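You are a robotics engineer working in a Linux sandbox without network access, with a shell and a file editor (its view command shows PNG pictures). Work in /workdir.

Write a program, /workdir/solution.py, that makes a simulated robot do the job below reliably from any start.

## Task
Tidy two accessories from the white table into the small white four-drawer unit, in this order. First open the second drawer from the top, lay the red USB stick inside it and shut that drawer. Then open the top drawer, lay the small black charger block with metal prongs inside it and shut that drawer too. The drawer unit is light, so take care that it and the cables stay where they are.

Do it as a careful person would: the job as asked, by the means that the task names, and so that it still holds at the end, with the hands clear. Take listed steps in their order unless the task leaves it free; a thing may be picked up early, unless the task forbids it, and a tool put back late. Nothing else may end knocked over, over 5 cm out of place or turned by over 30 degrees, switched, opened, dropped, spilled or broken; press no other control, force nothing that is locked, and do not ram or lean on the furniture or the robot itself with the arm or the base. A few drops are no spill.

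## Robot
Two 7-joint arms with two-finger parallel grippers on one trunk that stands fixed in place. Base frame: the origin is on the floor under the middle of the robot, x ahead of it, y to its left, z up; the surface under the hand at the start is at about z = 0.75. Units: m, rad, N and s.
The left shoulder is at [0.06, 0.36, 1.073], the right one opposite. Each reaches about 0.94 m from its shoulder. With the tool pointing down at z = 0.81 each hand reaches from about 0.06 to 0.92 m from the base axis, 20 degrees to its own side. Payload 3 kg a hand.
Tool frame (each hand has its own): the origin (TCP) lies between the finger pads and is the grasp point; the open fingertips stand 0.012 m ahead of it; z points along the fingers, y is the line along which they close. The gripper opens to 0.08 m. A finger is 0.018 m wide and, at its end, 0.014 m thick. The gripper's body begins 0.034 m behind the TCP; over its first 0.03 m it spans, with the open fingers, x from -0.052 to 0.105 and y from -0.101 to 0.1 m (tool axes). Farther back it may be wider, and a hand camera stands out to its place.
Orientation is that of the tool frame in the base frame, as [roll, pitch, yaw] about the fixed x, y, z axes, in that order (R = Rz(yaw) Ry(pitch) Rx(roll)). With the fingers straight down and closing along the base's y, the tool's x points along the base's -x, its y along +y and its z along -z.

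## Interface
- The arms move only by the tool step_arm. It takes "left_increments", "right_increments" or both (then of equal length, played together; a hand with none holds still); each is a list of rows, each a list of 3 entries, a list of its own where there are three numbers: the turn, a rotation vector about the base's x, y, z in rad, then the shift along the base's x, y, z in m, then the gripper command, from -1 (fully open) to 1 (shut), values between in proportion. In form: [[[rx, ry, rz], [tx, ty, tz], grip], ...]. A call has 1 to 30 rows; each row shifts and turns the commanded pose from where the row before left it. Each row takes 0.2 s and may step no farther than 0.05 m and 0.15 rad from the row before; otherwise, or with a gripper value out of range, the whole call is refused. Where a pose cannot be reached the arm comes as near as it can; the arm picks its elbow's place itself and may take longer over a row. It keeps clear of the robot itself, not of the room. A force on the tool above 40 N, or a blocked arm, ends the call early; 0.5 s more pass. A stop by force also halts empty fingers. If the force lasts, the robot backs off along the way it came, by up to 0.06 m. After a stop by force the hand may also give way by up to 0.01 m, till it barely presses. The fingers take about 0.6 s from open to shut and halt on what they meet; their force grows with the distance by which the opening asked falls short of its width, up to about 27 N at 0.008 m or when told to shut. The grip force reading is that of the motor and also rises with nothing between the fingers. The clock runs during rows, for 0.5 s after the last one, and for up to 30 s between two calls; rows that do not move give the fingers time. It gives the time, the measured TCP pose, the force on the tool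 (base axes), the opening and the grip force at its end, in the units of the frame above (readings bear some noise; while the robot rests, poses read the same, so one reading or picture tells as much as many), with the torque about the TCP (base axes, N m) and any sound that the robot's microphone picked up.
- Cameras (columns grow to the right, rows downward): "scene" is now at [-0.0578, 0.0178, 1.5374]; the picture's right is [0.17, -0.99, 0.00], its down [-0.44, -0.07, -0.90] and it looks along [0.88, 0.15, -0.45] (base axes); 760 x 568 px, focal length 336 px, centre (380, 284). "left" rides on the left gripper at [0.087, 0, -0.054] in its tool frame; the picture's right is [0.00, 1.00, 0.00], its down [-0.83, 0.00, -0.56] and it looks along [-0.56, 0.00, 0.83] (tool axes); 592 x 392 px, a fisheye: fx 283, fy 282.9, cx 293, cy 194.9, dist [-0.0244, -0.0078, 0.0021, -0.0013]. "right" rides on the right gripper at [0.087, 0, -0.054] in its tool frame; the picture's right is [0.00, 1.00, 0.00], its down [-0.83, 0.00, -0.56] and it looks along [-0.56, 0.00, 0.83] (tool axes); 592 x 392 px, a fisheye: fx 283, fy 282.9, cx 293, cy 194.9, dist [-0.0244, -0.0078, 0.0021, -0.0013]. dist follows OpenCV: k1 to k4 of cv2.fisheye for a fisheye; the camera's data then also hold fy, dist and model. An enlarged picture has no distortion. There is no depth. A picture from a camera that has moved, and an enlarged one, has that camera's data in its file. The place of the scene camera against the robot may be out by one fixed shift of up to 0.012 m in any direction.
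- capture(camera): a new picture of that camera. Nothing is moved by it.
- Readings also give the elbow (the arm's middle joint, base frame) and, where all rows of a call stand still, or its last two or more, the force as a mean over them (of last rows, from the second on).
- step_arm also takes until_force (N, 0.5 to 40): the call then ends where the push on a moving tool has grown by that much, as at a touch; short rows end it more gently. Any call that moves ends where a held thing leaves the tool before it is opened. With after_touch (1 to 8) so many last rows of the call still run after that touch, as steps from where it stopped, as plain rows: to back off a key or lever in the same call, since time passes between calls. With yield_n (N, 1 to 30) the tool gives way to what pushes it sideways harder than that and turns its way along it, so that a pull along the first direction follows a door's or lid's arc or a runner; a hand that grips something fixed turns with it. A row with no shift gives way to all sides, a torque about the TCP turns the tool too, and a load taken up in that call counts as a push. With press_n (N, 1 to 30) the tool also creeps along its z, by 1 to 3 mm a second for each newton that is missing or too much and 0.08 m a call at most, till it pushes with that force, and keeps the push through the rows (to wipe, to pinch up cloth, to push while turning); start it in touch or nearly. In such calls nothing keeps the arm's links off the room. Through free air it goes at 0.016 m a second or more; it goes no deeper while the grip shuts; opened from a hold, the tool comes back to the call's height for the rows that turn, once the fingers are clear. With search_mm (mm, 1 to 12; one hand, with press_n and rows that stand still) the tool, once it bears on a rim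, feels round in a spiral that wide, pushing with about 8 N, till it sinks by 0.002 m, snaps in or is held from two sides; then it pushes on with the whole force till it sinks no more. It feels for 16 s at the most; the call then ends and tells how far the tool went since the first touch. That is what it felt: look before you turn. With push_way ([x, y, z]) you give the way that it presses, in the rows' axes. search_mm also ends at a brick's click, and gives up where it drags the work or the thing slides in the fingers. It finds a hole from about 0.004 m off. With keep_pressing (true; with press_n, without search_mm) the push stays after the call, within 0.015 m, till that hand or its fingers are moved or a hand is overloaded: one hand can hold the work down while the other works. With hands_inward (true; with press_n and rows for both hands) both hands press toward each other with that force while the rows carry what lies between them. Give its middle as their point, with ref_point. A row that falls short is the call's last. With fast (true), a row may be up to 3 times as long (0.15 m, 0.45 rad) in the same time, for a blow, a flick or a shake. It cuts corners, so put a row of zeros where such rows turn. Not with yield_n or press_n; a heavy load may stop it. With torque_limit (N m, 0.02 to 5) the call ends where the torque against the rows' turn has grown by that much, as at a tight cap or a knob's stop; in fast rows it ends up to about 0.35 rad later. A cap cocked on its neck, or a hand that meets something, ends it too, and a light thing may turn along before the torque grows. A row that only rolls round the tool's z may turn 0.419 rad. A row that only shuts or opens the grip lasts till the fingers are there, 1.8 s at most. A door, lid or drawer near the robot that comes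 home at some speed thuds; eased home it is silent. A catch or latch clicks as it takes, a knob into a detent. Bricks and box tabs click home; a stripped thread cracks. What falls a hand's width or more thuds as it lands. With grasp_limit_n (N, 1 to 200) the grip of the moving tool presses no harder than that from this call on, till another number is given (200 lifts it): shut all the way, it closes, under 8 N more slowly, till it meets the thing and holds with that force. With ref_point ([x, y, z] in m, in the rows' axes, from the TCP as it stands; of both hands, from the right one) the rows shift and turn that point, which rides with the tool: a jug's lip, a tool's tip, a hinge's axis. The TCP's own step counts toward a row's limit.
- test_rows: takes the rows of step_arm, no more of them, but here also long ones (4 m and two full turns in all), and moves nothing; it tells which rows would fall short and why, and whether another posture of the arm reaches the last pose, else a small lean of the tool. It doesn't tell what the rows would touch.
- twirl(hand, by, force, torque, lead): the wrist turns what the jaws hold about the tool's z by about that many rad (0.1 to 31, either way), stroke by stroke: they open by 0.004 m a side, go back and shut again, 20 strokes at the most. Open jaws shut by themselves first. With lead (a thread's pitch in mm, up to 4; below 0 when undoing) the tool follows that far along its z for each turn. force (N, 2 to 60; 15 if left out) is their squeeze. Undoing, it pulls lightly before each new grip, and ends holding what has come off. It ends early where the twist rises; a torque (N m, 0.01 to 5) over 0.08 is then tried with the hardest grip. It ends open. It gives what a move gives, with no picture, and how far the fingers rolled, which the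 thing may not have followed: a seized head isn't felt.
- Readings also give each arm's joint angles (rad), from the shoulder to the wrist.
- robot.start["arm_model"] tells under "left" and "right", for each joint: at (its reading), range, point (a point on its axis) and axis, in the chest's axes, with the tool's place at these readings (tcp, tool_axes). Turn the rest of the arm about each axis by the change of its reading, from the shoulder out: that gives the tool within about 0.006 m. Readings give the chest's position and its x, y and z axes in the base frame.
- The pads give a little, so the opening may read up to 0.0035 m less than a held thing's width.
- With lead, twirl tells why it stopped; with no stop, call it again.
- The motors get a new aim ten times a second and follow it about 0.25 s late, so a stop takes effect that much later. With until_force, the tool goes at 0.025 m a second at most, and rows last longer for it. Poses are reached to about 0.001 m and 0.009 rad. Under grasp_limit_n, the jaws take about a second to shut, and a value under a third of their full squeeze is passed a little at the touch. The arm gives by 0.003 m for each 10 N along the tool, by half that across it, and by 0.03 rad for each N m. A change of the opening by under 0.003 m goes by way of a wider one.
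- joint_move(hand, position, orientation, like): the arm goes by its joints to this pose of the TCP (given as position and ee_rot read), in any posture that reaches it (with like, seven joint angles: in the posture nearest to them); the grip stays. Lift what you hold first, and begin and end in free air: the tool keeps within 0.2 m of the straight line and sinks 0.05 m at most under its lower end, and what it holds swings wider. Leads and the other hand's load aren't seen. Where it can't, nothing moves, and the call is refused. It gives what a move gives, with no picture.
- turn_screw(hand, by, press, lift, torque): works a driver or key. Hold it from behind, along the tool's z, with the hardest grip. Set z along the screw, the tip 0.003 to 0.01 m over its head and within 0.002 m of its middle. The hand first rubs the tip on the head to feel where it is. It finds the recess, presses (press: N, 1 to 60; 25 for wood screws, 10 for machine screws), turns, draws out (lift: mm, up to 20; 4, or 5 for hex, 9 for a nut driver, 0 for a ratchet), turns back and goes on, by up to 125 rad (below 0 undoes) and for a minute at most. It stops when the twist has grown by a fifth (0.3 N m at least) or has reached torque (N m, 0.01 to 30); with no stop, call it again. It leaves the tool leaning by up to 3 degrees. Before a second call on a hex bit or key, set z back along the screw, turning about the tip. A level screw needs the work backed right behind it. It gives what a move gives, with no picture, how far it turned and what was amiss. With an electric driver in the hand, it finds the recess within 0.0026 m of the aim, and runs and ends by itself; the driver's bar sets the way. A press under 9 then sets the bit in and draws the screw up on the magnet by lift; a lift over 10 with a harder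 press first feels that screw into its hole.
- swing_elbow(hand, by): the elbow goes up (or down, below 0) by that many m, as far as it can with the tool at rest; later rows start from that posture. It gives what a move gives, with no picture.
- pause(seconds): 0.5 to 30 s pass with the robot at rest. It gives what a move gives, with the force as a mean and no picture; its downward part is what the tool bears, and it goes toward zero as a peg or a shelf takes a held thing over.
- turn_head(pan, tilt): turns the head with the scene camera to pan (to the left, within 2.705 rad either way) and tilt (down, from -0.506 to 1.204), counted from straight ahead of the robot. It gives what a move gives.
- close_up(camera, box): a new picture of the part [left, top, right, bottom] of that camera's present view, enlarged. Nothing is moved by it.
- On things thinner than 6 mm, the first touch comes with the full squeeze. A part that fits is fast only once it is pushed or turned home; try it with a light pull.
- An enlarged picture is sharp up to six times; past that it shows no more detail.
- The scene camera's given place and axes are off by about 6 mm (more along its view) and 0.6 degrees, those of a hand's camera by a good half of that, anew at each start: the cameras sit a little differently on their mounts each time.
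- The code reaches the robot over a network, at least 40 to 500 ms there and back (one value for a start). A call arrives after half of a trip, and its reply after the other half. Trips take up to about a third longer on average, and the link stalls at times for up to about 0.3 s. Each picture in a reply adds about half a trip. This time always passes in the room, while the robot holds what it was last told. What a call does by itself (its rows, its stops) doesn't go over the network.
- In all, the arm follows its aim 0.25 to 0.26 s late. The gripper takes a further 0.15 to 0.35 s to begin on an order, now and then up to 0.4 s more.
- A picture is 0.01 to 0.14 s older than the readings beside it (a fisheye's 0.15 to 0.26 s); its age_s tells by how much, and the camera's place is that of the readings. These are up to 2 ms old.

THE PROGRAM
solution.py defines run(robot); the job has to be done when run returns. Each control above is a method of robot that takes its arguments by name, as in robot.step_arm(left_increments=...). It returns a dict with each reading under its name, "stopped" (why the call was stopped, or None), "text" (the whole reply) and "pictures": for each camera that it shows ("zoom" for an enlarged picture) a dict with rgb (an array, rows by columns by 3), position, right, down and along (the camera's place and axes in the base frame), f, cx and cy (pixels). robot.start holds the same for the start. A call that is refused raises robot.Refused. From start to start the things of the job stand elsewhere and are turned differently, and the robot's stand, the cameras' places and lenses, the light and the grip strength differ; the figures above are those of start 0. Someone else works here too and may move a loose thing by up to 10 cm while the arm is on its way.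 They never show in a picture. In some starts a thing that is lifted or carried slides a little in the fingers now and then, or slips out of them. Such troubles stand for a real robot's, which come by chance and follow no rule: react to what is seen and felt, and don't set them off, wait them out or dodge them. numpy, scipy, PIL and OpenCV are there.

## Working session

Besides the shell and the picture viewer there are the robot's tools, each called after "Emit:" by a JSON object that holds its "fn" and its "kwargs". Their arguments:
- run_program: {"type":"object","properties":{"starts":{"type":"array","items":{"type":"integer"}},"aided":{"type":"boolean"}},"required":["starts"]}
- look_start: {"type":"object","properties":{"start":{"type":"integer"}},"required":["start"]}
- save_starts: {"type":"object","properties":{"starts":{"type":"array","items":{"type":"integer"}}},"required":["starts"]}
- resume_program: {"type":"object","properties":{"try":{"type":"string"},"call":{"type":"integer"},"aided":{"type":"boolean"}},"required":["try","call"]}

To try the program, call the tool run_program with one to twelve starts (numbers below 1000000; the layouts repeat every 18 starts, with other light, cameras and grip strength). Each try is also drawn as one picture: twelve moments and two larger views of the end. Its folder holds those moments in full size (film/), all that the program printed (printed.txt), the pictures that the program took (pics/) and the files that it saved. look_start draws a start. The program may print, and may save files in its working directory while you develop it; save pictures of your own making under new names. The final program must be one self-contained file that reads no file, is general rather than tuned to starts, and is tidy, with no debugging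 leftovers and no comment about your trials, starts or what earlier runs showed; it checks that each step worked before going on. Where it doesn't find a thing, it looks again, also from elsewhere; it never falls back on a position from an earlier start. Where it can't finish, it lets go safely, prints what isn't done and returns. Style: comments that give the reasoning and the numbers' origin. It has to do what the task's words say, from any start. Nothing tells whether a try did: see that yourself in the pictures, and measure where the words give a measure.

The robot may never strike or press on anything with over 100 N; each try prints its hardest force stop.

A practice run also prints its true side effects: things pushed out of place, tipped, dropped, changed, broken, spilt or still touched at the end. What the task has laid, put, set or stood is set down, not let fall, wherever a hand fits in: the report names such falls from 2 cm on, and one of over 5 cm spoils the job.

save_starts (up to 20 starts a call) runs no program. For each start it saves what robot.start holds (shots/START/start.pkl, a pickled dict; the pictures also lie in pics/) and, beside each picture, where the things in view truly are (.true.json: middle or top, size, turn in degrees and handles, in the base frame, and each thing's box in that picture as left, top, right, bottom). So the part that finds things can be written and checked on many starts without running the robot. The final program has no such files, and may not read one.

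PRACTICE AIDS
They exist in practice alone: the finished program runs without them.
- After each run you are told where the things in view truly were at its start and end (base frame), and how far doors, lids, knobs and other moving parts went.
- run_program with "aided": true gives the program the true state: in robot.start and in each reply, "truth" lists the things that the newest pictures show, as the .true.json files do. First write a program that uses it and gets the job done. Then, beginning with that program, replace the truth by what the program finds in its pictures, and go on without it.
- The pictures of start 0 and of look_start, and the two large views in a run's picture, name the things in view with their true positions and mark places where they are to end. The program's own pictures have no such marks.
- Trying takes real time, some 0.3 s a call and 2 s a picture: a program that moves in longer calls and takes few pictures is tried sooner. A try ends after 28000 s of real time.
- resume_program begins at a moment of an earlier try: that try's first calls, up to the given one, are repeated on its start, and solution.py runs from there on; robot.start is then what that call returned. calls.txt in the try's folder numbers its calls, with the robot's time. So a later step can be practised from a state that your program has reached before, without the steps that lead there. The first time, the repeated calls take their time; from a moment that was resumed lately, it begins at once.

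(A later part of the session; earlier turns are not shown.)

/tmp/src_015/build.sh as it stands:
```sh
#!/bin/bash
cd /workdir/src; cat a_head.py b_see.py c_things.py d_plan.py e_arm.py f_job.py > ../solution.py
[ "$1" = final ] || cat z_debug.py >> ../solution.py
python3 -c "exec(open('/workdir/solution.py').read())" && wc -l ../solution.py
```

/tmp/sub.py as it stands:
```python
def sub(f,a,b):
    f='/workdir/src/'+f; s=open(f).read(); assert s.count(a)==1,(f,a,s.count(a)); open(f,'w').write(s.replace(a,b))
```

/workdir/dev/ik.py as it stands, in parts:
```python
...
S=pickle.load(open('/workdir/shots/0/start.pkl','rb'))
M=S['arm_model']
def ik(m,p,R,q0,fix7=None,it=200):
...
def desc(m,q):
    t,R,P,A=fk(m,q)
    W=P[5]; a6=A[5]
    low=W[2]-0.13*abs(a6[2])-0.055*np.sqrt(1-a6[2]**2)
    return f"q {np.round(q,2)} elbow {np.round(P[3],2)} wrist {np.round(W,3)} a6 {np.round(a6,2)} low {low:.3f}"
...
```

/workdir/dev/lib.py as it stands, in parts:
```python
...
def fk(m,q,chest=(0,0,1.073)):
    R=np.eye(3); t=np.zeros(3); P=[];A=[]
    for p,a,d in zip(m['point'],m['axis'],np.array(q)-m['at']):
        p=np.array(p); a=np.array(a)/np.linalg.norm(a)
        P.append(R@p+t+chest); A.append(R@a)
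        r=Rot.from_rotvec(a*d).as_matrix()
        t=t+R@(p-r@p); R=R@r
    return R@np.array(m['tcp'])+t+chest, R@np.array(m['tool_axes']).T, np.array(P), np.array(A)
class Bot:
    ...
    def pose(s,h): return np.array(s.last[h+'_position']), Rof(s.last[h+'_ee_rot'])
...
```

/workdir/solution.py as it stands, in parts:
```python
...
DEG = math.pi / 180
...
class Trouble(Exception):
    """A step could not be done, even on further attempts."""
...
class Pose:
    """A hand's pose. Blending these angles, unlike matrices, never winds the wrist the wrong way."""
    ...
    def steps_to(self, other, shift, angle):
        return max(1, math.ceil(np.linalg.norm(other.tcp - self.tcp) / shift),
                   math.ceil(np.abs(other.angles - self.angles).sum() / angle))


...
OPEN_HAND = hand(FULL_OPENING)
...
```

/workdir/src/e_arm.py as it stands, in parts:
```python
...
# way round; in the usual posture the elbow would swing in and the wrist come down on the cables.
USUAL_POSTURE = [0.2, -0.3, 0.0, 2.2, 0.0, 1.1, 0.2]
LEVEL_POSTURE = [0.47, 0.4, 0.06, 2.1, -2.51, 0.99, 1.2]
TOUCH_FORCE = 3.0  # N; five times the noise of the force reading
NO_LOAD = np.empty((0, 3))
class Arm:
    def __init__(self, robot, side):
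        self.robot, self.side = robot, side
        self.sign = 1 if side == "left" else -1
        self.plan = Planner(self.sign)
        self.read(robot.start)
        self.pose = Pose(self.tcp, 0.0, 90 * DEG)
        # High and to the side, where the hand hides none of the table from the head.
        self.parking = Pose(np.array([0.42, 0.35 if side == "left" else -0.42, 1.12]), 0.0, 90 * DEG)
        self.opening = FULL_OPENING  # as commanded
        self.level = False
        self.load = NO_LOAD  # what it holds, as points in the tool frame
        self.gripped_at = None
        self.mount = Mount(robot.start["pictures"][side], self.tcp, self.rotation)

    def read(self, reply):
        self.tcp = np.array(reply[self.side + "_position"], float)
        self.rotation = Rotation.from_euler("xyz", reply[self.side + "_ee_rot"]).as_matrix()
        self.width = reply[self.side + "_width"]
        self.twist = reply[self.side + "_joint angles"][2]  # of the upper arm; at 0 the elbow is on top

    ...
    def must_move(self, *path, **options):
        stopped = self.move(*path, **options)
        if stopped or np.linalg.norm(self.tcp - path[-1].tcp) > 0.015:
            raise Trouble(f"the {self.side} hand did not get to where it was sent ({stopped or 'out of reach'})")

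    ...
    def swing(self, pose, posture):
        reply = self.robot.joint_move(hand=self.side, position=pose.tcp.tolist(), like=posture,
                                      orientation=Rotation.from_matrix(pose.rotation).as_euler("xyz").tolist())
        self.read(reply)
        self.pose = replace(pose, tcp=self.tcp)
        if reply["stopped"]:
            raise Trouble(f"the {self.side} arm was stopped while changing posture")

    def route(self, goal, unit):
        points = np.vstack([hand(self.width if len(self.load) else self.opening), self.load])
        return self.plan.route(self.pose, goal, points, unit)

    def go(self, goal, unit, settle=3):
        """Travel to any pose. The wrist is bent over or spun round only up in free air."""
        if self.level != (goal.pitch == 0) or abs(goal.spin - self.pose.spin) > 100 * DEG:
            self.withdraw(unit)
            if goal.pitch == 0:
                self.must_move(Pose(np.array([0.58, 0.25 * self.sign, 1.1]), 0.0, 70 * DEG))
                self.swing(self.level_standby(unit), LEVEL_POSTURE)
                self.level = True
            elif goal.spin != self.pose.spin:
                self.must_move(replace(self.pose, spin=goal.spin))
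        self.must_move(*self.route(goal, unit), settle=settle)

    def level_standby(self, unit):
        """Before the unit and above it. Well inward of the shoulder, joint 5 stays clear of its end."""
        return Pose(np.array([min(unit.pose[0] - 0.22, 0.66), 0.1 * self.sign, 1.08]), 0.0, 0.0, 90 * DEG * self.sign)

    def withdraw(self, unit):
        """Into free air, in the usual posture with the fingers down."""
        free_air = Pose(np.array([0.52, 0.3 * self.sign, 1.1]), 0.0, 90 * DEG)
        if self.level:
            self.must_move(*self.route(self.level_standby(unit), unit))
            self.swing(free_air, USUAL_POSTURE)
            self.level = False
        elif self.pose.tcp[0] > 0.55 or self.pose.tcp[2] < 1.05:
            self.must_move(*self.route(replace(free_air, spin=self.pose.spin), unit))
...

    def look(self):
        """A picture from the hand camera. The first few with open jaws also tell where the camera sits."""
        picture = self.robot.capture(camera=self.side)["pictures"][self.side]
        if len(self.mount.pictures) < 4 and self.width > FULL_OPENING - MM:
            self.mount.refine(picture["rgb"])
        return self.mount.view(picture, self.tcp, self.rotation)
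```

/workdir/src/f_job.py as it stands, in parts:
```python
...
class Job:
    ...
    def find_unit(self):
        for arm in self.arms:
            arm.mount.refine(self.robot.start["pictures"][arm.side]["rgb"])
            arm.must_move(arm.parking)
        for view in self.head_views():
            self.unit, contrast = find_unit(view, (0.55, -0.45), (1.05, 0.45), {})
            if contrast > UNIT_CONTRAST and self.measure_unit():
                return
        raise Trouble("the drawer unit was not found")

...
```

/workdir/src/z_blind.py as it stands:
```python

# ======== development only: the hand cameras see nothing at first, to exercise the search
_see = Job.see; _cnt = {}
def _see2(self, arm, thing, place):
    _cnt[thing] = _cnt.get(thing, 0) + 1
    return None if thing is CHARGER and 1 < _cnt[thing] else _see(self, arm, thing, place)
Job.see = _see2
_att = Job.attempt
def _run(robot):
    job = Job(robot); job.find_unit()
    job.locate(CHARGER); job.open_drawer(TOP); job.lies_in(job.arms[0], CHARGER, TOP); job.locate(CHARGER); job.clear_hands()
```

```bash
cd /workdir; cat src/b_see.py src/c_things.py
```

```text
# ----------------------------------------------------------------------------- pictures

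class View:
    """A picture, with the camera's place and axes (rows: right, down, along)."""

    def __init__(self, picture, place=None, axes=None, tool=None):
        self.rgb = picture["rgb"]
        self.tool = tool  # TCP and rotation of the hand that carries the camera
        self.place = np.array(picture["position"] if place is None else place, float)
        self.axes = np.array([picture[k] for k in ("right", "down", "along")] if axes is None else axes, float)
        self.focal = np.array([picture["f"], picture.get("fy", picture["f"])])
        self.centre = np.array([picture["cx"], picture["cy"]]) - 0.5  # as array indices
        self.dist = picture.get("dist")

    def pixels(self, points):
        d = (np.asarray(points, float) - self.place) @ self.axes.T
        if self.dist is None:
            scale = 1 / np.maximum(d[..., 2], MM)
        else:
            radius = np.maximum(np.hypot(d[..., 0], d[..., 1]), 1e-9)
            angle = np.minimum(np.arctan2(radius, d[..., 2]), 80 * DEG)  # the lens ends before that
            scale = angle * np.polyval([*self.dist[::-1], 1], angle ** 2) / radius
        return self.centre + self.focal * d[..., :2] * scale[..., None]

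    def shows(self, points):
        """Which points are in the picture and not behind the camera's own open hand."""
        pixels = self.pixels(points)
        shown = ((pixels > 2) & (pixels < np.array(self.rgb.shape[1::-1]) - 3)).all(-1)
        sight = points - self.place
        shown &= sight @ self.axes[2] > math.cos(55 * DEG) * np.linalg.norm(sight, axis=-1)
        if self.tool is not None:
            tcp, rotation = self.tool
            camera, sight = (self.place - tcp) @ rotation, sight @ rotation
            hit = camera + sight * (camera[0] / np.maximum(-sight[..., :1], 1e-6))  # in the fingers' plane
            shown &= hit[..., 2] > np.where(np.abs(hit[..., 1]) < 0.03, -0.02, 0.02)
        return shown

    def box(self, points):
        """The part of the picture that holds these points, as close_up takes it."""
        pixels = self.pixels(points)
        size = np.array(self.rgb.shape[1::-1])
        low = np.clip(pixels.min(0), 0, size - 40)
        return [int(v) for v in (*low, *np.clip(pixels.max(0), low + 40, size))]

    def sample(self, image, points):
        pixels = self.pixels(points)
        return map_coordinates(image, [pixels[..., 1], pixels[..., 0]], order=1, mode="nearest")

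    def contrast(self, image, bright, dark):
        """Mean step from the dark to the bright points; arcsinh keeps one hard edge from ruling."""
        return np.arcsinh((self.sample(image, bright) - self.sample(image, dark)) / 0.08).mean(-1)


def log_grey(rgb, blur):
    """In logarithms a contrast is the same in any light; the 12 keeps the grain in black small."""
    grey = np.log(cv2.cvtColor(rgb, cv2.COLOR_RGB2GRAY).astype(np.float32) + 12)
    return cv2.GaussianBlur(grey, (0, 0), blur)


def edge(points, to_bright):
    """Point pairs (bright, dark) astride a line. Takes mm, gives m."""
    points = np.asarray(points, float)
    return np.array([points + to_bright, points - np.asarray(to_bright)]) * MM


def spot(points, to_bright):
    """Point pairs (bright, dark) beside and on a thin dark mark. Takes mm, gives m."""
    points = np.asarray(points, float)
    return np.array([points + to_bright, points]) * MM


def pad_edges():
    """Outline of the black finger pads of the fully open gripper, in the tool frame."""
    edges = []
    for s in (-1, 1):
        outer, inner = 48.5 * s, 42 * s  # half the opening, plus the pad's 8.5 mm or its bevel
        edges += [edge(np.linspace((9, outer, -4), (9, outer, 8), 12), (0, 0.4 * s, 0)),
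                  edge(np.linspace((8, outer - s, 10.3), (8, inner, 10.3), 12), (0, 0, 0.4)),
                  edge(np.linspace((8, outer, -5), (-7, outer, -5), 12), (0, 0.4 * s, 0)),
                  edge(np.linspace((-9, outer, -5), (-9, inner, -5), 12), (0, 0, -0.4))]
    return np.concatenate(edges, axis=1)


class Mount:
    """Where a hand camera really sits on its gripper.

    The stated place is some millimetres off, too much for a 10 mm handle. The finger pads
    are in every picture at a known place, so the camera is shifted and rolled until they fit.
    The pictures are averaged: the pads stay, and whatever lies behind them fades.
    """

    def __init__(self, picture, tcp, rotation):
        stated = View(picture)
        self.stated = View(picture, (stated.place - tcp) @ rotation, stated.axes @ rotation)
        self.place, self.axes = self.stated.place, self.stated.axes
        self.pictures = []

    def refine(self, rgb):
        self.pictures.append(rgb)
        image = np.mean([log_grey(p, 0.9) for p in self.pictures], axis=0)
        camera = self.stated
        pads = (pad_edges() - camera.place) @ camera.axes.T

        def score(errors):  # shift along the camera's axes, and roll
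            bright, dark = ((p - errors[:, None, :3]) @ turn(errors[:, 3]) @ camera.axes + camera.place
                            for p in pads)
            return (camera.sample(image, bright) - camera.sample(image, dark)).mean(-1)

        # Some three times the stated error, which is greater along the view.
        across, deep = np.arange(-8, 8.1, 0.8) * MM, np.arange(-15, 15.1, 2) * MM
        errors = lattice(across, across, deep, [0])
        seeds = errors[np.argsort(-score(errors))[:4]]
        error, _ = max((climb(score, seed, (0.4 * MM, 0.4 * MM, MM, 0.2 * DEG), 3) for seed in seeds),
                       key=lambda fit: fit[1])
        self.place = camera.place + error[:3] @ camera.axes
        self.axes = turn(error[3]).T @ camera.axes

    def view(self, picture, tcp, rotation):
        return View(picture, tcp + rotation @ self.place, self.axes @ rotation.T, (tcp, rotation))


# ----------------------------------------------------------------------------- the drawer unit
# Its frame: origin on the table under the handles, x into the unit, y to the left, z up.
# The sizes were measured on the unit, in hand-camera pictures from several sides.

TOP, SECOND = 0, 1  # drawers, counted from the top
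DRAWER_PITCH = 52.5 * MM
HANDLE_Z, RIM_Z, FLOOR_Z, UNDERSIDE_Z = 193.5 * MM, 211 * MM, 167 * MM, 160 * MM  # of the top drawer
HANDLE_TIP_X = -8 * MM
PULL = 0.14  # the runners end at 0.15, and from there on the unit would come along
WIDE_OPEN = PULL - 0.008  # still leaves room for the hand before the unit's front
UNIT_CONTRAST = 0.4  # a mean step of 3 % in brightness along its edges; stray lines give less
LABEL = np.array([[7.9, 35.3, 188.5], [11.5, 62.5, 188.5], [11.5, 62.5, 202.9], [7.9, 35.3, 202.9]])  # mm


def inside_of(slide):
    """Two corners (x, y) of the part of a drawer that lies open to the sky when it stands out so far."""
    return np.array([0.021 - slide, -0.067]), np.array([0.005, 0.067])


def label_edges(reach):
    """Pairs `reach` mm either side of the outline of the dark label on the top drawer."""
    outward = [(0, 0, -reach), (0, reach, 0), (0, 0, reach), (0, -reach, 0)]
    return np.concatenate([edge(np.linspace(LABEL[i], LABEL[(i + 1) % 4], 12)[1:-1], outward[i])
                           for i in range(4)], axis=1)


def drawer_edges(drawer):
    """What shows on a drawer's front: its bowed lip and the dark roots of its handle."""
    y = np.linspace(-68, 68, 24)
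    edges = [edge(np.c_[8.6 + 4.6 * (y / 70) ** 2, y, np.full(24, 209.4)], (0, 0, 0.6))]
    for side, beside in itertools.product((-1, 1), ((0, 2.5, 0), (0, -2.5, 0), (0, 0, 3.5))):
        edges.append(spot([(14.7, 19.6 * side, z) for z in (201.5, 202.5)], beside))
    if drawer == TOP:
        edges.append(label_edges(0.6))
    return np.concatenate(edges, axis=1) - drawer * DRAWER_PITCH * UP


def frame_edges():
    """What shows on the frame: the cap's lower edge, the posts, the slits between the drawers."""
    edges = [edge(np.linspace((10.8, -68, 215.5), (10.8, 68, 215.5), 30), (0, 0, 0.6))]
    edges += [edge(np.linspace((16.9, 73 * s, 10), (16.9, 73 * s, 205), 30), (0, 0.6 * s, 0)) for s in (-1, 1)]
    edges += [spot(np.linspace((17.4, -21, z), (17.4, 21, z), 8), (0, 0, beside))
              for z in (55.7, 108.2, 160.7) for beside in (-2, 2)]
    return np.concatenate(edges, axis=1)


@dataclass
class Unit:
    pose: np.ndarray  # x, y, z, yaw
    slides: dict = field(default_factory=dict)  # how far the open drawers stand out

    def point(self, x, y, z):
        return placed(np.array([[x, y, z]]), self.pose)[0]

    def local(self, points):
        return (points - self.pose[:3]) @ turn(self.pose[3])

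    def edges(self, without=None):
        drawers = [drawer_edges(d) - (self.slides.get(d, 0), 0, 0) for d in range(4) if d != without]
        return np.concatenate([frame_edges(), *drawers], axis=1)

    def opened(self, drawer):
        return replace(self, slides={drawer: PULL})

    def distance(self, points):
        """From each point to the unit, taking an open drawer as a solid block."""
        boxes = [((0.008, -0.078, 0), (0.235, 0.078, 0.229)), ((HANDLE_TIP_X, -0.022, 0), (0.02, 0.022, 0.205))]
        for drawer, slide in self.slides.items():
            bottom, rim = UNDERSIDE_Z - drawer * DRAWER_PITCH, RIM_Z - drawer * DRAWER_PITCH
            boxes += [((0.005 - slide, -0.074, bottom), (0.02, 0.074, rim)),
                      ((HANDLE_TIP_X - slide, -0.022, bottom), (0.02, 0.022, rim))]
        local = self.local(points)
        return np.min([np.linalg.norm(local - np.clip(local, low, high), axis=-1) for low, high in boxes], axis=0)


def fit_unit(view, guess, without=None, yaw_step=DEG):
    """Slide the unit's edges onto the picture from a near guess. Gives the unit and its contrast."""
    edges = guess.edges(without)
    if guess.slides:  # an open drawer hides much of the front
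        sights = np.linspace(placed(edges[0], guess.pose), view.place, 20)[4:]
        edges = edges[:, guess.distance(sights).min(0) > 0]

    def scorer(blur, pairs):
        image = log_grey(view.rgb, blur)
        return lambda poses: view.contrast(image, *(placed(points, poses) for points in pairs))

    # The edges are so fine that only a blurred picture leads to them from afar.
    rough, sharp = scorer(2.0, edges[:, ::2]), scorer(1.0, edges)
    span, steps = np.arange(-9, 9.1, 3) * MM, np.array([MM, MM, MM, yaw_step])
    poses = guess.pose + lattice(span, span, span, np.unique(np.arange(-8, 9, 4) * yaw_step))
    seeds = [climb(rough, seed, 1.5 * steps, 1) for seed in poses[np.argsort(-rough(poses))[:4]]]
    seeds.sort(key=lambda fit: -fit[1])
    pose, contrast = max((climb(sharp, seed, steps, 3) for seed, _ in seeds[:2]), key=lambda fit: fit[1])
    return replace(guess, pose=pose), contrast


def find_unit(view, low, high, slides):
    """Search the table between two corners for the unit, by way of its label."""
    image = log_grey(view.rgb, 2.0)
    xs, ys = (np.arange(a, b, 3 * MM) for a, b in zip(low, high))
    poses = lattice(xs, ys, [TABLE_Z], [0])
    pulled = (slides.get(TOP, 0), 0, 0)
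    bright, dark = (placed(p[::2] - pulled, poses) for p in label_edges(3.5))
    steps = view.sample(image, bright) - view.sample(image, dark)
    darkness = steps.reshape(len(poses), 4, -1).mean(-1).min(-1)  # a label is dark toward all four sides
    bright, dark = Unit(poses[0], slides).edges()
    middle = LABEL.mean(0) * MM - pulled
    guesses = []
    for _ in range(6):
        peak = poses[darkness.argmax()]
        darkness[np.linalg.norm(poses - peak, axis=1) < 0.02] = -np.inf
        # The label fixes a line of sight; the distance along it and the unit's yaw are still open.
        sight = peak[:3] + middle - view.place
        sight /= np.linalg.norm(sight)
        shifts = lattice(np.arange(-0.03, 0.031, 0.005), np.arange(-30, 31, 3) * DEG)
        tries = np.c_[peak[:3] + middle + shifts[:, :1] * sight - turn(shifts[:, 1]) @ middle, shifts[:, 1]]
        values = view.contrast(image, placed(bright, tries), placed(dark, tries))
        guesses.append((values.max(), tries[values.argmax()]))
    guesses.sort(key=lambda guess: -guess[0])
    return max((fit_unit(view, Unit(pose, slides)) for _, pose in guesses[:2]), key=lambda fit: fit[1])


def fit_slide(view, unit, drawer):
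    """How far a drawer stands out, from where its front fits best. Gives that and the contrast."""
    slides = np.arange(-4, 152, 0.5) * MM
    poses = np.tile(unit.pose, (len(slides), 1))
    poses[:, :3] -= slides[:, None] * along(unit.pose[3])
    values = view.contrast(log_grey(view.rgb, 1.0), *(placed(p, poses) for p in drawer_edges(drawer)))
    return float(slides[values.argmax()]), float(values.max())


# ----------------------------------------------------------------------------- the loose things

def redness(rgb):
    """About 1 on the stick and 0.1 on the warm-lit table; purple and brown stay low."""
    logs = np.log(rgb.astype(np.float32) + 12)
    return logs[..., 0] - logs[..., 1:].max(-1)


def blackness(rgb):
    """High only where all three colours are dark, so not on deep purple, green or red."""
    cast = np.median(rgb[::4, ::4], axis=(0, 1)) + 1  # most of any view is white table or wall
    return -np.log((rgb * (cast.max() / cast)).max(-1) + 12).astype(np.float32)


@dataclass(frozen=True)
class Thing:
    name: str
    paint: object  # turns a picture into one on which the thing's body is bright
    shapes: tuple  # the body's length, width and height, for each way it can lie
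    rounding: float  # radius of the body's edges
    tail: float  # plug or prongs, beyond one end of the body
    tip_z: float  # height of the fingertips over the table when they grip it
    skews: tuple  # degrees by which the jaws may be askew; they turn the thing as they shut


# The sizes were measured on the things, in hand-camera pictures and between the jaws.
STICK = Thing("red USB stick", redness, shapes=((45 * MM, 18 * MM, 9 * MM),),
              rounding=2.5 * MM, tail=14 * MM, tip_z=1 * MM, skews=(0, 10, 20, 30))
# Standing 6 mm out of the fingers, the block reaches a drawer's floor while the hand clears the rim.
CHARGER = Thing("black charger", blackness, shapes=((42 * MM, 36 * MM, 24 * MM), (42 * MM, 24 * MM, 36 * MM)),
                rounding=5 * MM, tail=20 * MM, tip_z=6 * MM, skews=(0,))
# Contrasts are logarithms of brightness ratios. Even in shadow both things stand out by 0.5 or more.
CLEAR_CONTRAST = 0.38  # more than purple print, or the floor between a chair's slats
FAINT_CONTRAST = 0.2  # enough as a hint, or where the thing is already known to lie


@dataclass
class Sighting:
    thing: Thing
    pose: np.ndarray  # x, y, z of the surface under the body's middle; yaw of its length
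    shape: tuple
    contrast: float
    view: View

    @property
    def place(self):
        return self.pose[:3]

    def points(self):
        """The space that it takes. The tail is counted at both ends, so its side does not matter."""
        length, width, height = self.shape
        half = length / 2 + self.thing.tail
        return placed(lattice(np.linspace(-half, half, 7), (-width / 2, width / 2), (0, height)), self.pose)


def outline(view, poses, shape, rounding, reach):
    """Points `reach` inside and outside a rounded box's outline: (2, poses, 4 sides, points, 3).

    A side that faces the camera ends at its lower edge, one that faces away at its upper edge.
    """
    core = np.array(shape) / 2 - rounding
    normals = np.array([[1, 0, 0], [0, 1, 0], [-1, 0, 0], [0, -1, 0]], float)
    rotations = np.swapaxes(turn(poses[:, 3]), -1, -2)
    middles = placed(normals * core + UP * shape[2] / 2, poses)
    ways = np.cross(UP, normals) @ rotations
    outward = np.cross(ways, view.place - middles)
    outward /= np.linalg.norm(outward, axis=-1, keepdims=True)
    middles += np.sign(outward[..., 2:]) * core[2] * UP
    spread = np.linspace(-0.85, 0.85, 8)[:, None] * core[[1, 0, 1, 0], None, None]
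    lines = middles[:, :, None] + spread * ways[:, :, None]
    return np.array([lines + (rounding + r) * outward[:, :, None] for r in (-reach, reach)])


def plane(low, high, z, step):
    xs, ys = (np.arange(a, b, step) for a, b in zip(low, high))
    return np.stack(np.broadcast_arrays(xs[:, None], ys[None], z), axis=-1)


def fit_thing(view, image, thing, place):
    """Lay the thing's outline on the picture near a place. None if it is no match."""
    length, width, height = thing.shapes[0]
    ring = np.array([along(a) for a in np.arange(0, 360, 15) * DEG])
    body, ground = (np.percentile(view.sample(image, place + radius * ring + UP * height / 2), 65)
                    for radius in (0.35 * width, length))
    if body - ground < FAINT_CONTRAST:
        return None
    # Between these levels lies the outline; lettering, highlights and most shadows lie beyond them.
    levels = np.clip(image, *(ground + (body - ground) * np.array([0.3, 0.75])))

    def sides(picture, poses, shape, reach):
        return view.sample(picture, outline(view, poses, shape, thing.rounding, reach))

    def rough(poses, shape):
        return np.subtract(*sides(levels, poses, shape, 3 * MM)).mean((1, 2))

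    def sharp(poses, shape):  # a shadow at its foot can be as dark as the thing, but never as sharp
        steps = np.subtract(*sides(image, poses, shape, 0.8 * MM))
        return np.arcsinh(steps / 0.1).mean((1, 2)) + 3 * rough(poses, shape) / (body - ground)

    span = np.linspace(-0.7, 0.7, 9) * height  # that shadow draws the first guess off by up to so much
    poses = np.r_[place, 0] + lattice(span, span, [0], np.arange(0, 180, 10) * DEG)
    fits = []
    for shape in thing.shapes:
        values = rough(poses, shape)
        # A nearly square block fits almost as well a quarter turn on, so both are refined.
        alike = np.cos(2 * (poses[:, 3] - poses[values.argmax(), 3])) > 0
        for half in (alike, ~alike):
            seed, _ = climb(lambda p: rough(p, shape), poses[half][values[half].argmax()], (MM, MM, 0, 4 * DEG), 0)
            fits.append((*climb(lambda p: sharp(p, shape), seed, (MM, MM, 0, 3 * DEG), 2), shape))
    pose, _, shape = max(fits, key=lambda fit: fit[1])
    # The real thing stands out on all four sides; a gap or a shadow is open somewhere.
    inside, outside = np.median(sides(image, pose[None], shape, 4 * MM)[:, 0], axis=-1)
    contrast = float(min(body - ground, *(inside - outside), min(body, *inside) - np.sort(outside)[-2]))
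    whole = view.shows(outline(view, pose[None], shape, thing.rounding, 0)).mean() > 0.8
    return Sighting(thing, pose, shape, contrast, view) if whole and contrast >= FAINT_CONTRAST else None


def find_things(view, thing, low, high):
    """Matches for the thing on the table between two corners, the best first."""
    image = cv2.GaussianBlur(thing.paint(view.rgb), (0, 0), 0.8)
    step = 2 * MM
    _, width, height = thing.shapes[0]
    grid = plane(low, high, TABLE_Z + height / 2, step)
    top_view = view.sample(image, grid)
    sigma = width / 3 / step
    blobs = cv2.GaussianBlur(top_view, (0, 0), sigma) - cv2.GaussianBlur(top_view, (0, 0), 2 * sigma)
    blobs[(blobs < cv2.dilate(blobs, np.ones((9, 9)))) | ~view.shows(grid)] = 0
    peaks = [i for i in np.argsort(-blobs, axis=None)[:10] if blobs.flat[i] > 0.04]
    sightings = [fit_thing(view, image, thing, np.r_[grid.reshape(-1, 3)[i, :2], TABLE_Z]) for i in peaks]
    return sorted(filter(None, sightings), key=lambda sighting: -sighting.contrast)


def share_in_drawer(view, thing, unit, drawer):
    """How much of the thing shows inside an open drawer, as a share of its top face.

    The drawer is white and otherwise empty, so colour is enough, even where a wall hides a part.
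    """
    length, width, height = thing.shapes[0]
    low, high = inside_of(unit.slides[drawer])
    step = 2 * MM
    grid = plane(low, high, FLOOR_Z - drawer * DRAWER_PITCH + height, step)
    paint = view.sample(thing.paint(view.rgb), placed(grid, unit.pose))
    sights = unit.local(view.place) - grid
    at_rim = (grid + sights * (RIM_Z - FLOOR_Z - height) / sights[..., 2:])[..., :2]
    seen = ((at_rim > low) & (at_rim < high)).all(-1)
    coloured = paint - np.median(paint) > 0.5  # more than the shade of a wall
    return (seen & coloured).sum() * step ** 2 / (length * width)


class FreeTable:
    """How much bare table there is round each spot near a thing.

    White cables on a white table show only by their fine shadows, so any fine detail counts
    as in the way: cables, plugs, the table's edge, and whatever the picture does not show.
    """
    SPAN, STEP = 0.22, 1 * MM

    def __init__(self, sighting):
        view = sighting.view
        self.corner = sighting.place[:2] - self.SPAN
        grid = plane(self.corner, self.corner + 2 * self.SPAN, sighting.place[2] + 3 * MM, self.STEP)
        top_view = view.sample(log_grey(view.rgb, 0.7), grid)
        detail = np.abs(cv2.GaussianBlur(top_view, (0, 0), 1) - cv2.GaussianBlur(top_view, (0, 0), 3))
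        taken = (cv2.blur(detail, (5, 5)) > 0.02) | ~view.shows(grid)
        own = np.linalg.norm(grid - sighting.place, axis=-1) < sighting.shape[0] / 2 + sighting.thing.tail + 0.012
        self.room = cv2.distanceTransform((~taken | own).astype(np.uint8), cv2.DIST_L2, 3) * self.STEP

    def room_at(self, points):
        indices = (np.asarray(points)[..., :2] - self.corner) / self.STEP
        return map_coordinates(self.room, np.moveaxis(indices, -1, 0), order=0)
```

```bash
cd /workdir; cat dev/ik.py; cat dev/brief.py; ls dev runs
```

```text
import sys; sys.path.insert(0,'/workdir/dev')
from lib import *
S=pickle.load(open('/workdir/shots/0/start.pkl','rb'))
M=S['arm_model']
def ik(m,p,R,q0,fix7=None,it=200):
    q=np.array(q0,float); lo,hi=np.array(m['range']).T
    if fix7 is not None: q[6]=fix7
    for i in range(it):
        t,Rt,P,A=fk(m,q)
        e=np.r_[p-t,0.3*Rot.from_matrix(R@Rt.T).as_rotvec()]
        if np.linalg.norm(e)<2e-4: return q
        J=np.vstack([np.cross(A,t-P).T,0.3*A.T])
        if fix7 is not None: J[:,6]=0
        dq=J.T@np.linalg.solve(J@J.T+1e-4*np.eye(6),e)
        dq*=min(1,0.3/np.abs(dq).max())
        q=np.clip(q+dq,lo+0.02,hi-0.02)
    return None
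def desc(m,q):
    t,R,P,A=fk(m,q)
    W=P[5]; a6=A[5]
    low=W[2]-0.13*abs(a6[2])-0.055*np.sqrt(1-a6[2]**2)
    return f"q {np.round(q,2)} elbow {np.round(P[3],2)} wrist {np.round(W,3)} a6 {np.round(a6,2)} low {low:.3f}"
if __name__=='__main__':
    print(desc(M['right'],[1.435,1.73,-1.227,1.749,0.876,-0.485,-3.269]))
    print(desc(M['right'],[1.342, 1.738, -1.234, 1.613, 0.956, -0.466, -3.529]))
    print(desc(M['right'],[1.431, 1.71, -1.21, 1.744, 0.899, -0.492, -2.327]))
    rng=np.random.default_rng(0)
    for p in ([0.872,-0.056,0.892],[0.73,-0.056,0.892]):
      for sy in (1,-1):
        R=toolR([np.cos(0.1),0,-np.sin(0.1)],[0,0,sy]); print(p,'x axis',R[:,0])
        for q7 in np.arange(-3.6,2.05,0.3):
            seen=[]
            for k in range(8):
                q=ik(M['right'],np.array(p),R,[rng.uniform(-.5,.5),0.8,rng.uniform(-1,1),1.4,rng.uniform(-2.5,2.5),rng.uniform(-.3,1),0],q7,60)
                if q is not None and q[1]>0 and not any(np.abs(q-s).max()<0.1 for s in seen):
                    seen.append(q); print('  ',desc(M['right'],q))
import sys,re,glob
# condensed look at debug logs: steps, oddities, low contrasts
for d in sys.argv[1:]:
    L=open(d+'/debug.txt').read().split('\n'); steps=[];odd=[];cu=[];ct=[];cs=[]
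    for l in L:
        if l.startswith('> '): steps.append({'open_drawer':'OPEN','shut_drawer':'SHUT','locate':'loc','lies_in':'in?'}.get(l.split()[1],l.split()[1]))
        if re.search(r'(pick|lay|lies_in) = False|see = None|locate = \(None',l): steps.append('FAIL:'+l.split()[0])
        if re.search('heard|REFUSED|LOW|left the tool|blocked|Traceback|short|backed',l): odd.append(l.strip()[:190])
        m=re.search(r'(fit_unit|find_unit).*,([\d.-]+)\)$',l)
        if m: cu.append(float(m[2]))
        m=re.search(r'fit_slide = \(([\d.-]+),([\d.-]+)\)',l)
        if m: cs.append(float(m[2]))
        m=re.search(r'see = .* c([\d.]+)',l)
        if m: ct.append(float(m[1]))
    print(d,' '.join(steps),f'| min unit {min(cu,default=0)} front {min(cs,default=0)} thing {min(ct,default=0)} |',L[-2])
    for o in odd: print('     ',o)
dev:
brief.py
cal.py
data.py
fitmodel.py
ik.py
lib.py
mkset.py
mkunit.py
model.pkl
mont.py
pic.py
prep.py
prep2.py
set.pkl
t_charger.py
t_plan.py
t_route.py
t_thing.py
t_unit.py
t_unit2.py
t_unit3.py
unitset.pkl
views.pkl
views2.pkl
vis.py

runs:
002_start0
003_start0
004_start0
005_start0
006_start8
007_start0
008_start1
008_start12
008_start13
008_start14
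008_start2
008_start3
008_start5
008_start9
009_start2
010_start1
011_start1
011_start12
012_start0
012_start11
012_start14
012_start4
012_start6
012_start9
013_start11
014_start20
014_start21
014_start23
014_start25
014_start26
014_start28
014_start31
014_start33
014_start34
014_start35
015_start20
015_start28
015_start33
015_start34
015_start35
015_start43
015_start51
015_start52
016_start54
016_start55
016_start56
016_start57
016_start58
016_start59
016_start60
016_start62
016_start63
016_start64
016_start65
016_start66
017_start0
017_start1
017_start12
017_start14
017_start2
017_start21
017_start23
017_start3
017_start5
017_start9
018_start0
018_start14
018_start21
```

View /workdir/start0/pics/000_scene.png

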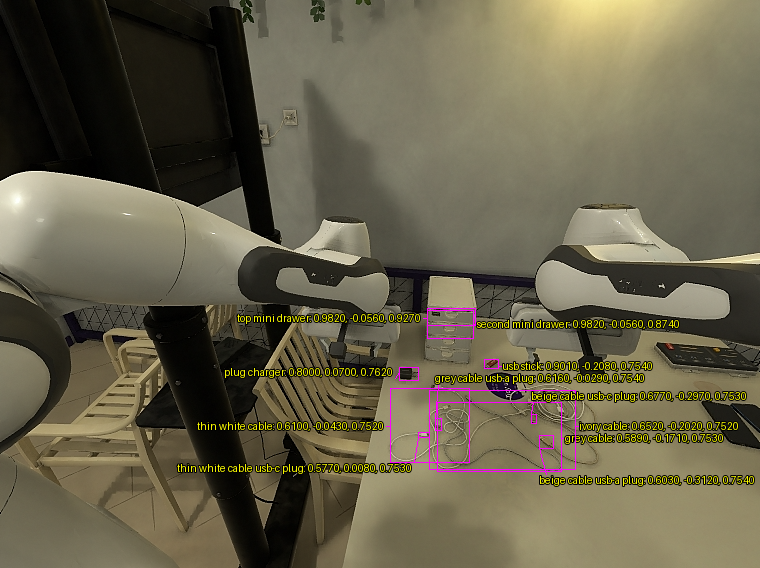

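```bash
cd /workdir; ls runs/018_start0 runs/018_start0/pics | head -60; tail -3 runs/018_start0/debug.txt; cat dev/lib.py | head -60
```

```text
runs/018_start0:
calls.txt
debug.txt
film
film.png
pics
printed.txt
solution.py

runs/018_start0/pics:
000_left.json
000_left.png
000_right.json
000_right.png
000_scene.json
000_scene.png
005_scene.json
005_scene.png
006_zoom.json
006_zoom.png
009_right.json
009_right.png
014_scene.json
014_scene.png
015_zoom.json
015_zoom.png
018_left.json
018_left.png
026_right.json
026_right.png
038_right.json
038_right.png
041_left.json
041_left.png
043_left.json
043_left.png
046_left.json
046_left.png
059_scene.json
059_scene.png
060_zoom.json
060_zoom.png
068_zoom.json
068_zoom.png
070_scene.json
070_scene.png
071_zoom.json
071_zoom.png
073_scene.json
073_scene.png
074_zoom.json
074_zoom.png

Q l1:0.1/-0.1 r2:0.0/-0.2 r6:0.3/0.1 r8:0.1/-0.0 r9:0.0/-0.1 l13:0.3/0.1 l15:0.2/-0.1 l16:0.2/-0.1 r17:0.1/0.1 r18:0.5/0.1 r19:0.5/0.0 r21:0.5/0.0 r22:0.4/0.0 r23:0.4/0.0 r24:0.4/0.0 r25:0.5/0.0 r26:0.5/0.0 r27:0.5/0.1 r28:0.5/0.1 l30:0.4/0.1 l32:0.3/0.3 l34:0.6/-0.0 r36:0.5/0.0 r37:0.2/-0.0 r38:0.1/-0.2 l39:0.1/0.3 l40:0.4/0.0 l41:0.9/-0.4 l42:0.7/-0.5 l43:0.5/-0.4 l47:0.5/-0.2 l48:0.8/-0.4 l49:1.3/-0.8 l50:1.3/-1.0 l51:1.0/-0.8 l59:2.6/-2.2
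calls 59 low 0.937 elbow y 0.57 real 172
import numpy as np, cv2, pickle, math
from scipy.spatial.transform import Rotation as Rot
np.set_printoptions(precision=4,suppress=True,linewidth=200)
def Rof(rpy): return Rot.from_euler('xyz', rpy).as_matrix()
def toolR(z, y):
    z=np.array(z,float); z/=np.linalg.norm(z); y=np.array(y,float); y-=z*(y@z); y/=np.linalg.norm(y)
    return np.column_stack([np.cross(y,z),y,z])
def aim(pitch,head,over=False):
    pitch=np.radians(pitch); head=np.radians(head)
    z=[np.cos(pitch)*np.cos(head),np.cos(pitch)*np.sin(head),-np.sin(pitch)]
    y=np.array([-np.sin(head),np.cos(head),0])
    return toolR(z,-y if over else y)
def fk(m,q,chest=(0,0,1.073)):
    R=np.eye(3); t=np.zeros(3); P=[];A=[]
    for p,a,d in zip(m['point'],m['axis'],np.array(q)-m['at']):
        p=np.array(p); a=np.array(a)/np.linalg.norm(a)
        P.append(R@p+t+chest); A.append(R@a)
        r=Rot.from_rotvec(a*d).as_matrix()
        t=t+R@(p-r@p); R=R@r
    return R@np.array(m['tcp'])+t+chest, R@np.array(m['tool_axes']).T, np.array(P), np.array(A)
class Bot:
    def __init__(s, robot):
        s.r=robot; s.last=dict(robot.start); s.grip={'left':-1,'right':-1}
        s.cmd={h:s.pose(h) for h in ('left','right')}
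    def pose(s,h): return np.array(s.last[h+'_position']), Rof(s.last[h+'_ee_rot'])
    def rows(s,h,p,R,g=None,step=0.04,rstep=0.13):
        p0,R0=s.cmd[h]
        if g is not None: s.grip[h]=g
        d=np.array(p)-p0; rv=Rot.from_matrix(R@R0.T).as_rotvec()
        n=max(1,math.ceil(np.linalg.norm(d)/step),math.ceil(np.linalg.norm(rv)/rstep))
        return [[(rv/n).tolist(),(d/n).tolist(),s.grip[h]] for _ in range(n)]
    def move(s,h,p=None,R=None,g=None,step=0.04,rstep=0.13,still=0,**kw):
        if R is None: R=s.cmd[h][1]
        if p is None: p=s.cmd[h][0]
        rows=s.rows(h,p,R,g,step,rstep)
        rows+=[[[0,0,0],[0,0,0],s.grip[h]]]*still
        s.cmd[h]=(np.array(p,float),R)
        for i in range(0,len(rows),30):
            o=s.r.step_arm(**{h+'_increments':rows[i:i+30]},**kw); s.last.update(o)
            if o['stopped'] or 'out of reach' in o['text']:
                s.cmd[h]=s.pose(h); break
        s.show(h,p,R,o)
        return o
    def show(s,h,p,R,o):
        pm,Rm=s.pose(h)
        print(h[0],np.array(p),'err',np.round((pm-p)*1000,1),round(np.degrees(Rot.from_matrix(Rm@R.T).magnitude()),1),'F',s.last[h+'_ft_force'],'T',s.last[h+'_ft_torque'],'w',s.last[h+'_width'],s.last[h+'_gripper_force'],'q',np.round(s.last[h+'_joint angles'],2),'el',s.last[h+'_elbow'][2],'t',s.last['clock'])
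        for l in o['text'].split('\n'):
            if not l.startswith(('left_','right_','clock','chest','head pan','left joints allow','right joints allow','stops so far')): print('     >>',l)
    def shot(s,cam,box=None):
        o=s.r.capture(camera=cam) if box is None else s.r.close_up(camera=cam,box=box)
        print('      ',[(t['name'].split()[0],t['centre'],t.get('yaw'),t.get('tilt')) if 'now' not in t else (t['name'].split()[0],t['centre'],t['now']) for t in o.get('truth',[]) if t['name'] in('mini drawer unit','second mini drawer','top mini drawer','usb stick','plug charger')])
        if cam!='scene':
            p=list(o['pictures'].values())[0]; t,R=s.pose(cam); print('       cam in tool',R.T@(p['position']-t), 'keys', len(o))
        return o
    def jmove(s,h,p,R,like=None):
        kw={} if like is None else {'like':list(like)}
        o=s.r.joint_move(hand=h,position=list(map(float,p)),orientation=Rot.from_matrix(R).as_euler('xyz').tolist(),**kw)
        s.last.update(o); s.cmd[h]=(np.array(p,float),R); s.show(h,np.array(p),R,o); return o
```

```bash
cd /workdir; cp -r src /tmp/src_018; cat > /tmp/e1.py <<'EOF'
exec(open('/tmp/sub.py').read())
sub('e_arm.py', '''USUAL_POSTURE = [0.2, -0.3, 0.0, 2.2, 0.0, 1.1, 0.2]
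LEVEL_POSTURE = [0.47, 0.4, 0.06, 2.1, -2.51, 0.99, 1.2]
''', '''USUAL_POSTURE = [0.0, 0.26, 0.0, 1.62, 0.0, 1.26, 0.0]
LEVEL_POSTURE = [0.47, 0.4, 0.06, 2.1, -2.51, 0.99, 1.2]
MAX_TWIST = 0.6  # of the upper arm; up to here the elbow stays within 0.12 of the arm's upright plane
''')
sub('e_arm.py', '''        # High and to the side, where the hand hides none of the table from the head.
        self.parking = Pose(np.array([0.42, 0.35 if side == "left" else -0.42, 1.12]), 0.0, 90 * DEG)
''', '''        # In free air, straight ahead of the shoulder and above the head's lines of sight to the table.
        # Nearer in, the upper arm would stand upright, and there straight moves twist the elbow outward.
        self.parking = Pose(np.array([0.7, self.plan.shoulder[1], 1.11]), 0.0, 90 * DEG)
''')
s=open('/workdir/src/e_arm.py').read()
a=s.index('    def go(self, goal, unit'); b=s.index('    def look(self):')
s=s[:a]+'''    def go(self, goal, unit, settle=3):
        """Travel to any pose. The wrist is bent over or spun round, and the elbow set right, only when parked."""
        if (self.level != (goal.pitch == 0) or abs(goal.spin - self.pose.spin) > 100 * DEG
                or not self.level and abs(self.twist) > MAX_TWIST):
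            self.park(unit)
            if goal.pitch == 0:
                self.swing(self.level_standby(unit), LEVEL_POSTURE)
            elif goal.spin:
                self.must_move(replace(self.parking, spin=goal.spin))
        self.must_move(*self.route(goal, unit), settle=settle)

    def level_standby(self, unit):
        """Before the unit and above it. Well inward of the shoulder, joint 5 stays clear of its end."""
        return Pose(np.array([min(unit.pose[0] - 0.22, 0.66), 0.1 * self.sign, 1.08]), 0.0, 0.0, 90 * DEG * self.sign)

    def park(self, unit):
        if self.level:
            self.must_move(*self.route(self.level_standby(unit), unit))
        elif self.pose.steps_to(self.parking, 0.02, 0.1) > 1:
            self.must_move(*self.route(replace(self.parking, spin=self.pose.spin), unit), self.parking)
        if self.level or abs(self.twist) > MAX_TWIST / 2:
            self.swing(self.parking, USUAL_POSTURE)

'''+s[b:]
open('/workdir/src/e_arm.py','w').write(s)
sub('e_arm.py', '''        self.pose = replace(pose, tcp=self.tcp)
        if reply["stopped"]:
            raise Trouble(f"the {self.side} arm was stopped while changing posture")
''', '''        self.pose, self.level = replace(pose, tcp=self.tcp), posture is LEVEL_POSTURE
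        if reply["stopped"]:
            raise Trouble(f"the {self.side} arm was stopped while changing posture")
''')
sub('f_job.py', '''            arm.must_move(arm.parking)
''', '''            arm.swing(arm.parking, USUAL_POSTURE)
''')
EOF
python3 /tmp/e1.py; grep -n "withdraw" src/*.py
cat > /tmp/t.py <<'EOF'
import sys; sys.path.insert(0,'/workdir/dev')
from ik import *
exec(open('/workdir/solution.py').read().split('# ======== development shim')[0])
for side,sg in (('left',1),('right',-1)):
    m=M[side]
    P=Pose(np.array([0.7,0.36*sg,1.11]),0,90*DEG)
    q=ik(m,P.tcp,P.rotation,USUAL_POSTURE); print(side,desc(m,q))
    for x in (0.61,0.66):
        L=Pose(np.array([x,0.1*sg,1.08]),0,0,90*DEG*sg); ql=ik(m,L.tcp,L.rotation,LEVEL_POSTURE); print(desc(m,ql))
        pts=[]
        for s in np.linspace(0,1,21):
            t,R,PP,A=fk(m,q+s*(ql-q)); pts.append(t+OPEN_HAND@R.T)
        pts=np.vstack(pts); print('  hand box',pts.min(0),pts.max(0))
    pts=[]
    q0=np.array(S[side+'_joint angles'])
    for s in np.linspace(0,1,21):
        t,R,PP,A=fk(m,q0+s*(q-q0)); pts.append(t+OPEN_HAND@R.T)
    pts=np.vstack(pts); print('  from start',pts.min(0),pts.max(0))
EOF
src/build.sh && python3 /tmp/t.py; cat src/z_blind.py >> solution.py
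```

```text
1338 ../solution.py
left q [-0.    0.26  0.    1.62  0.    1.26 -0.  ] elbow [0.22 0.36 1.36] wrist [0.612 0.36  1.317] a6 [-0.  1.  0.] low 1.262
q [ 0.5   0.02  0.07  2.38 -2.43  0.97  1.11] elbow [0.13 0.31 1.39] wrist [0.403 0.139 1.159] a6 [-0.   -0.9   0.44] low 1.052
  hand box [0.39  0.048 0.979] [0.752 0.461 1.33 ]
q [ 0.47  0.13  0.05  2.23 -2.47  0.92  1.12] elbow [0.17 0.3  1.38] wrist [0.453 0.139 1.159] a6 [-0.   -0.9   0.44] low 1.053
  hand box [0.4399 0.0481 0.9791] [0.752 0.461 1.33 ]
  from start [0.391  0.0733 1.0708] [0.752  0.461  1.3308]
right q [ 0.    0.26  0.    1.62 -0.    1.26  0.  ] elbow [ 0.22 -0.36  1.36] wrist [ 0.612 -0.36   1.317] a6 [ 0.  1. -0.] low 1.262
q [ 0.5   0.02  0.07  2.38 -2.43  0.97  1.11] elbow [ 0.13 -0.31  1.39] wrist [ 0.403 -0.139  1.159] a6 [ 0.   -0.9  -0.44] low 1.052
  hand box [ 0.39  -0.461  0.979] [ 0.752 -0.048  1.33 ]
q [ 0.47  0.13  0.05  2.23 -2.47  0.92  1.12] elbow [ 0.17 -0.3   1.38] wrist [ 0.453 -0.139  1.159] a6 [ 0.   -0.9  -0.44] low 1.053
  hand box [ 0.4399 -0.461   0.9791] [ 0.752  -0.0481  1.33  ]
  from start [ 0.357 -0.461  1.098] [ 0.752  -0.1248  1.3586]
```

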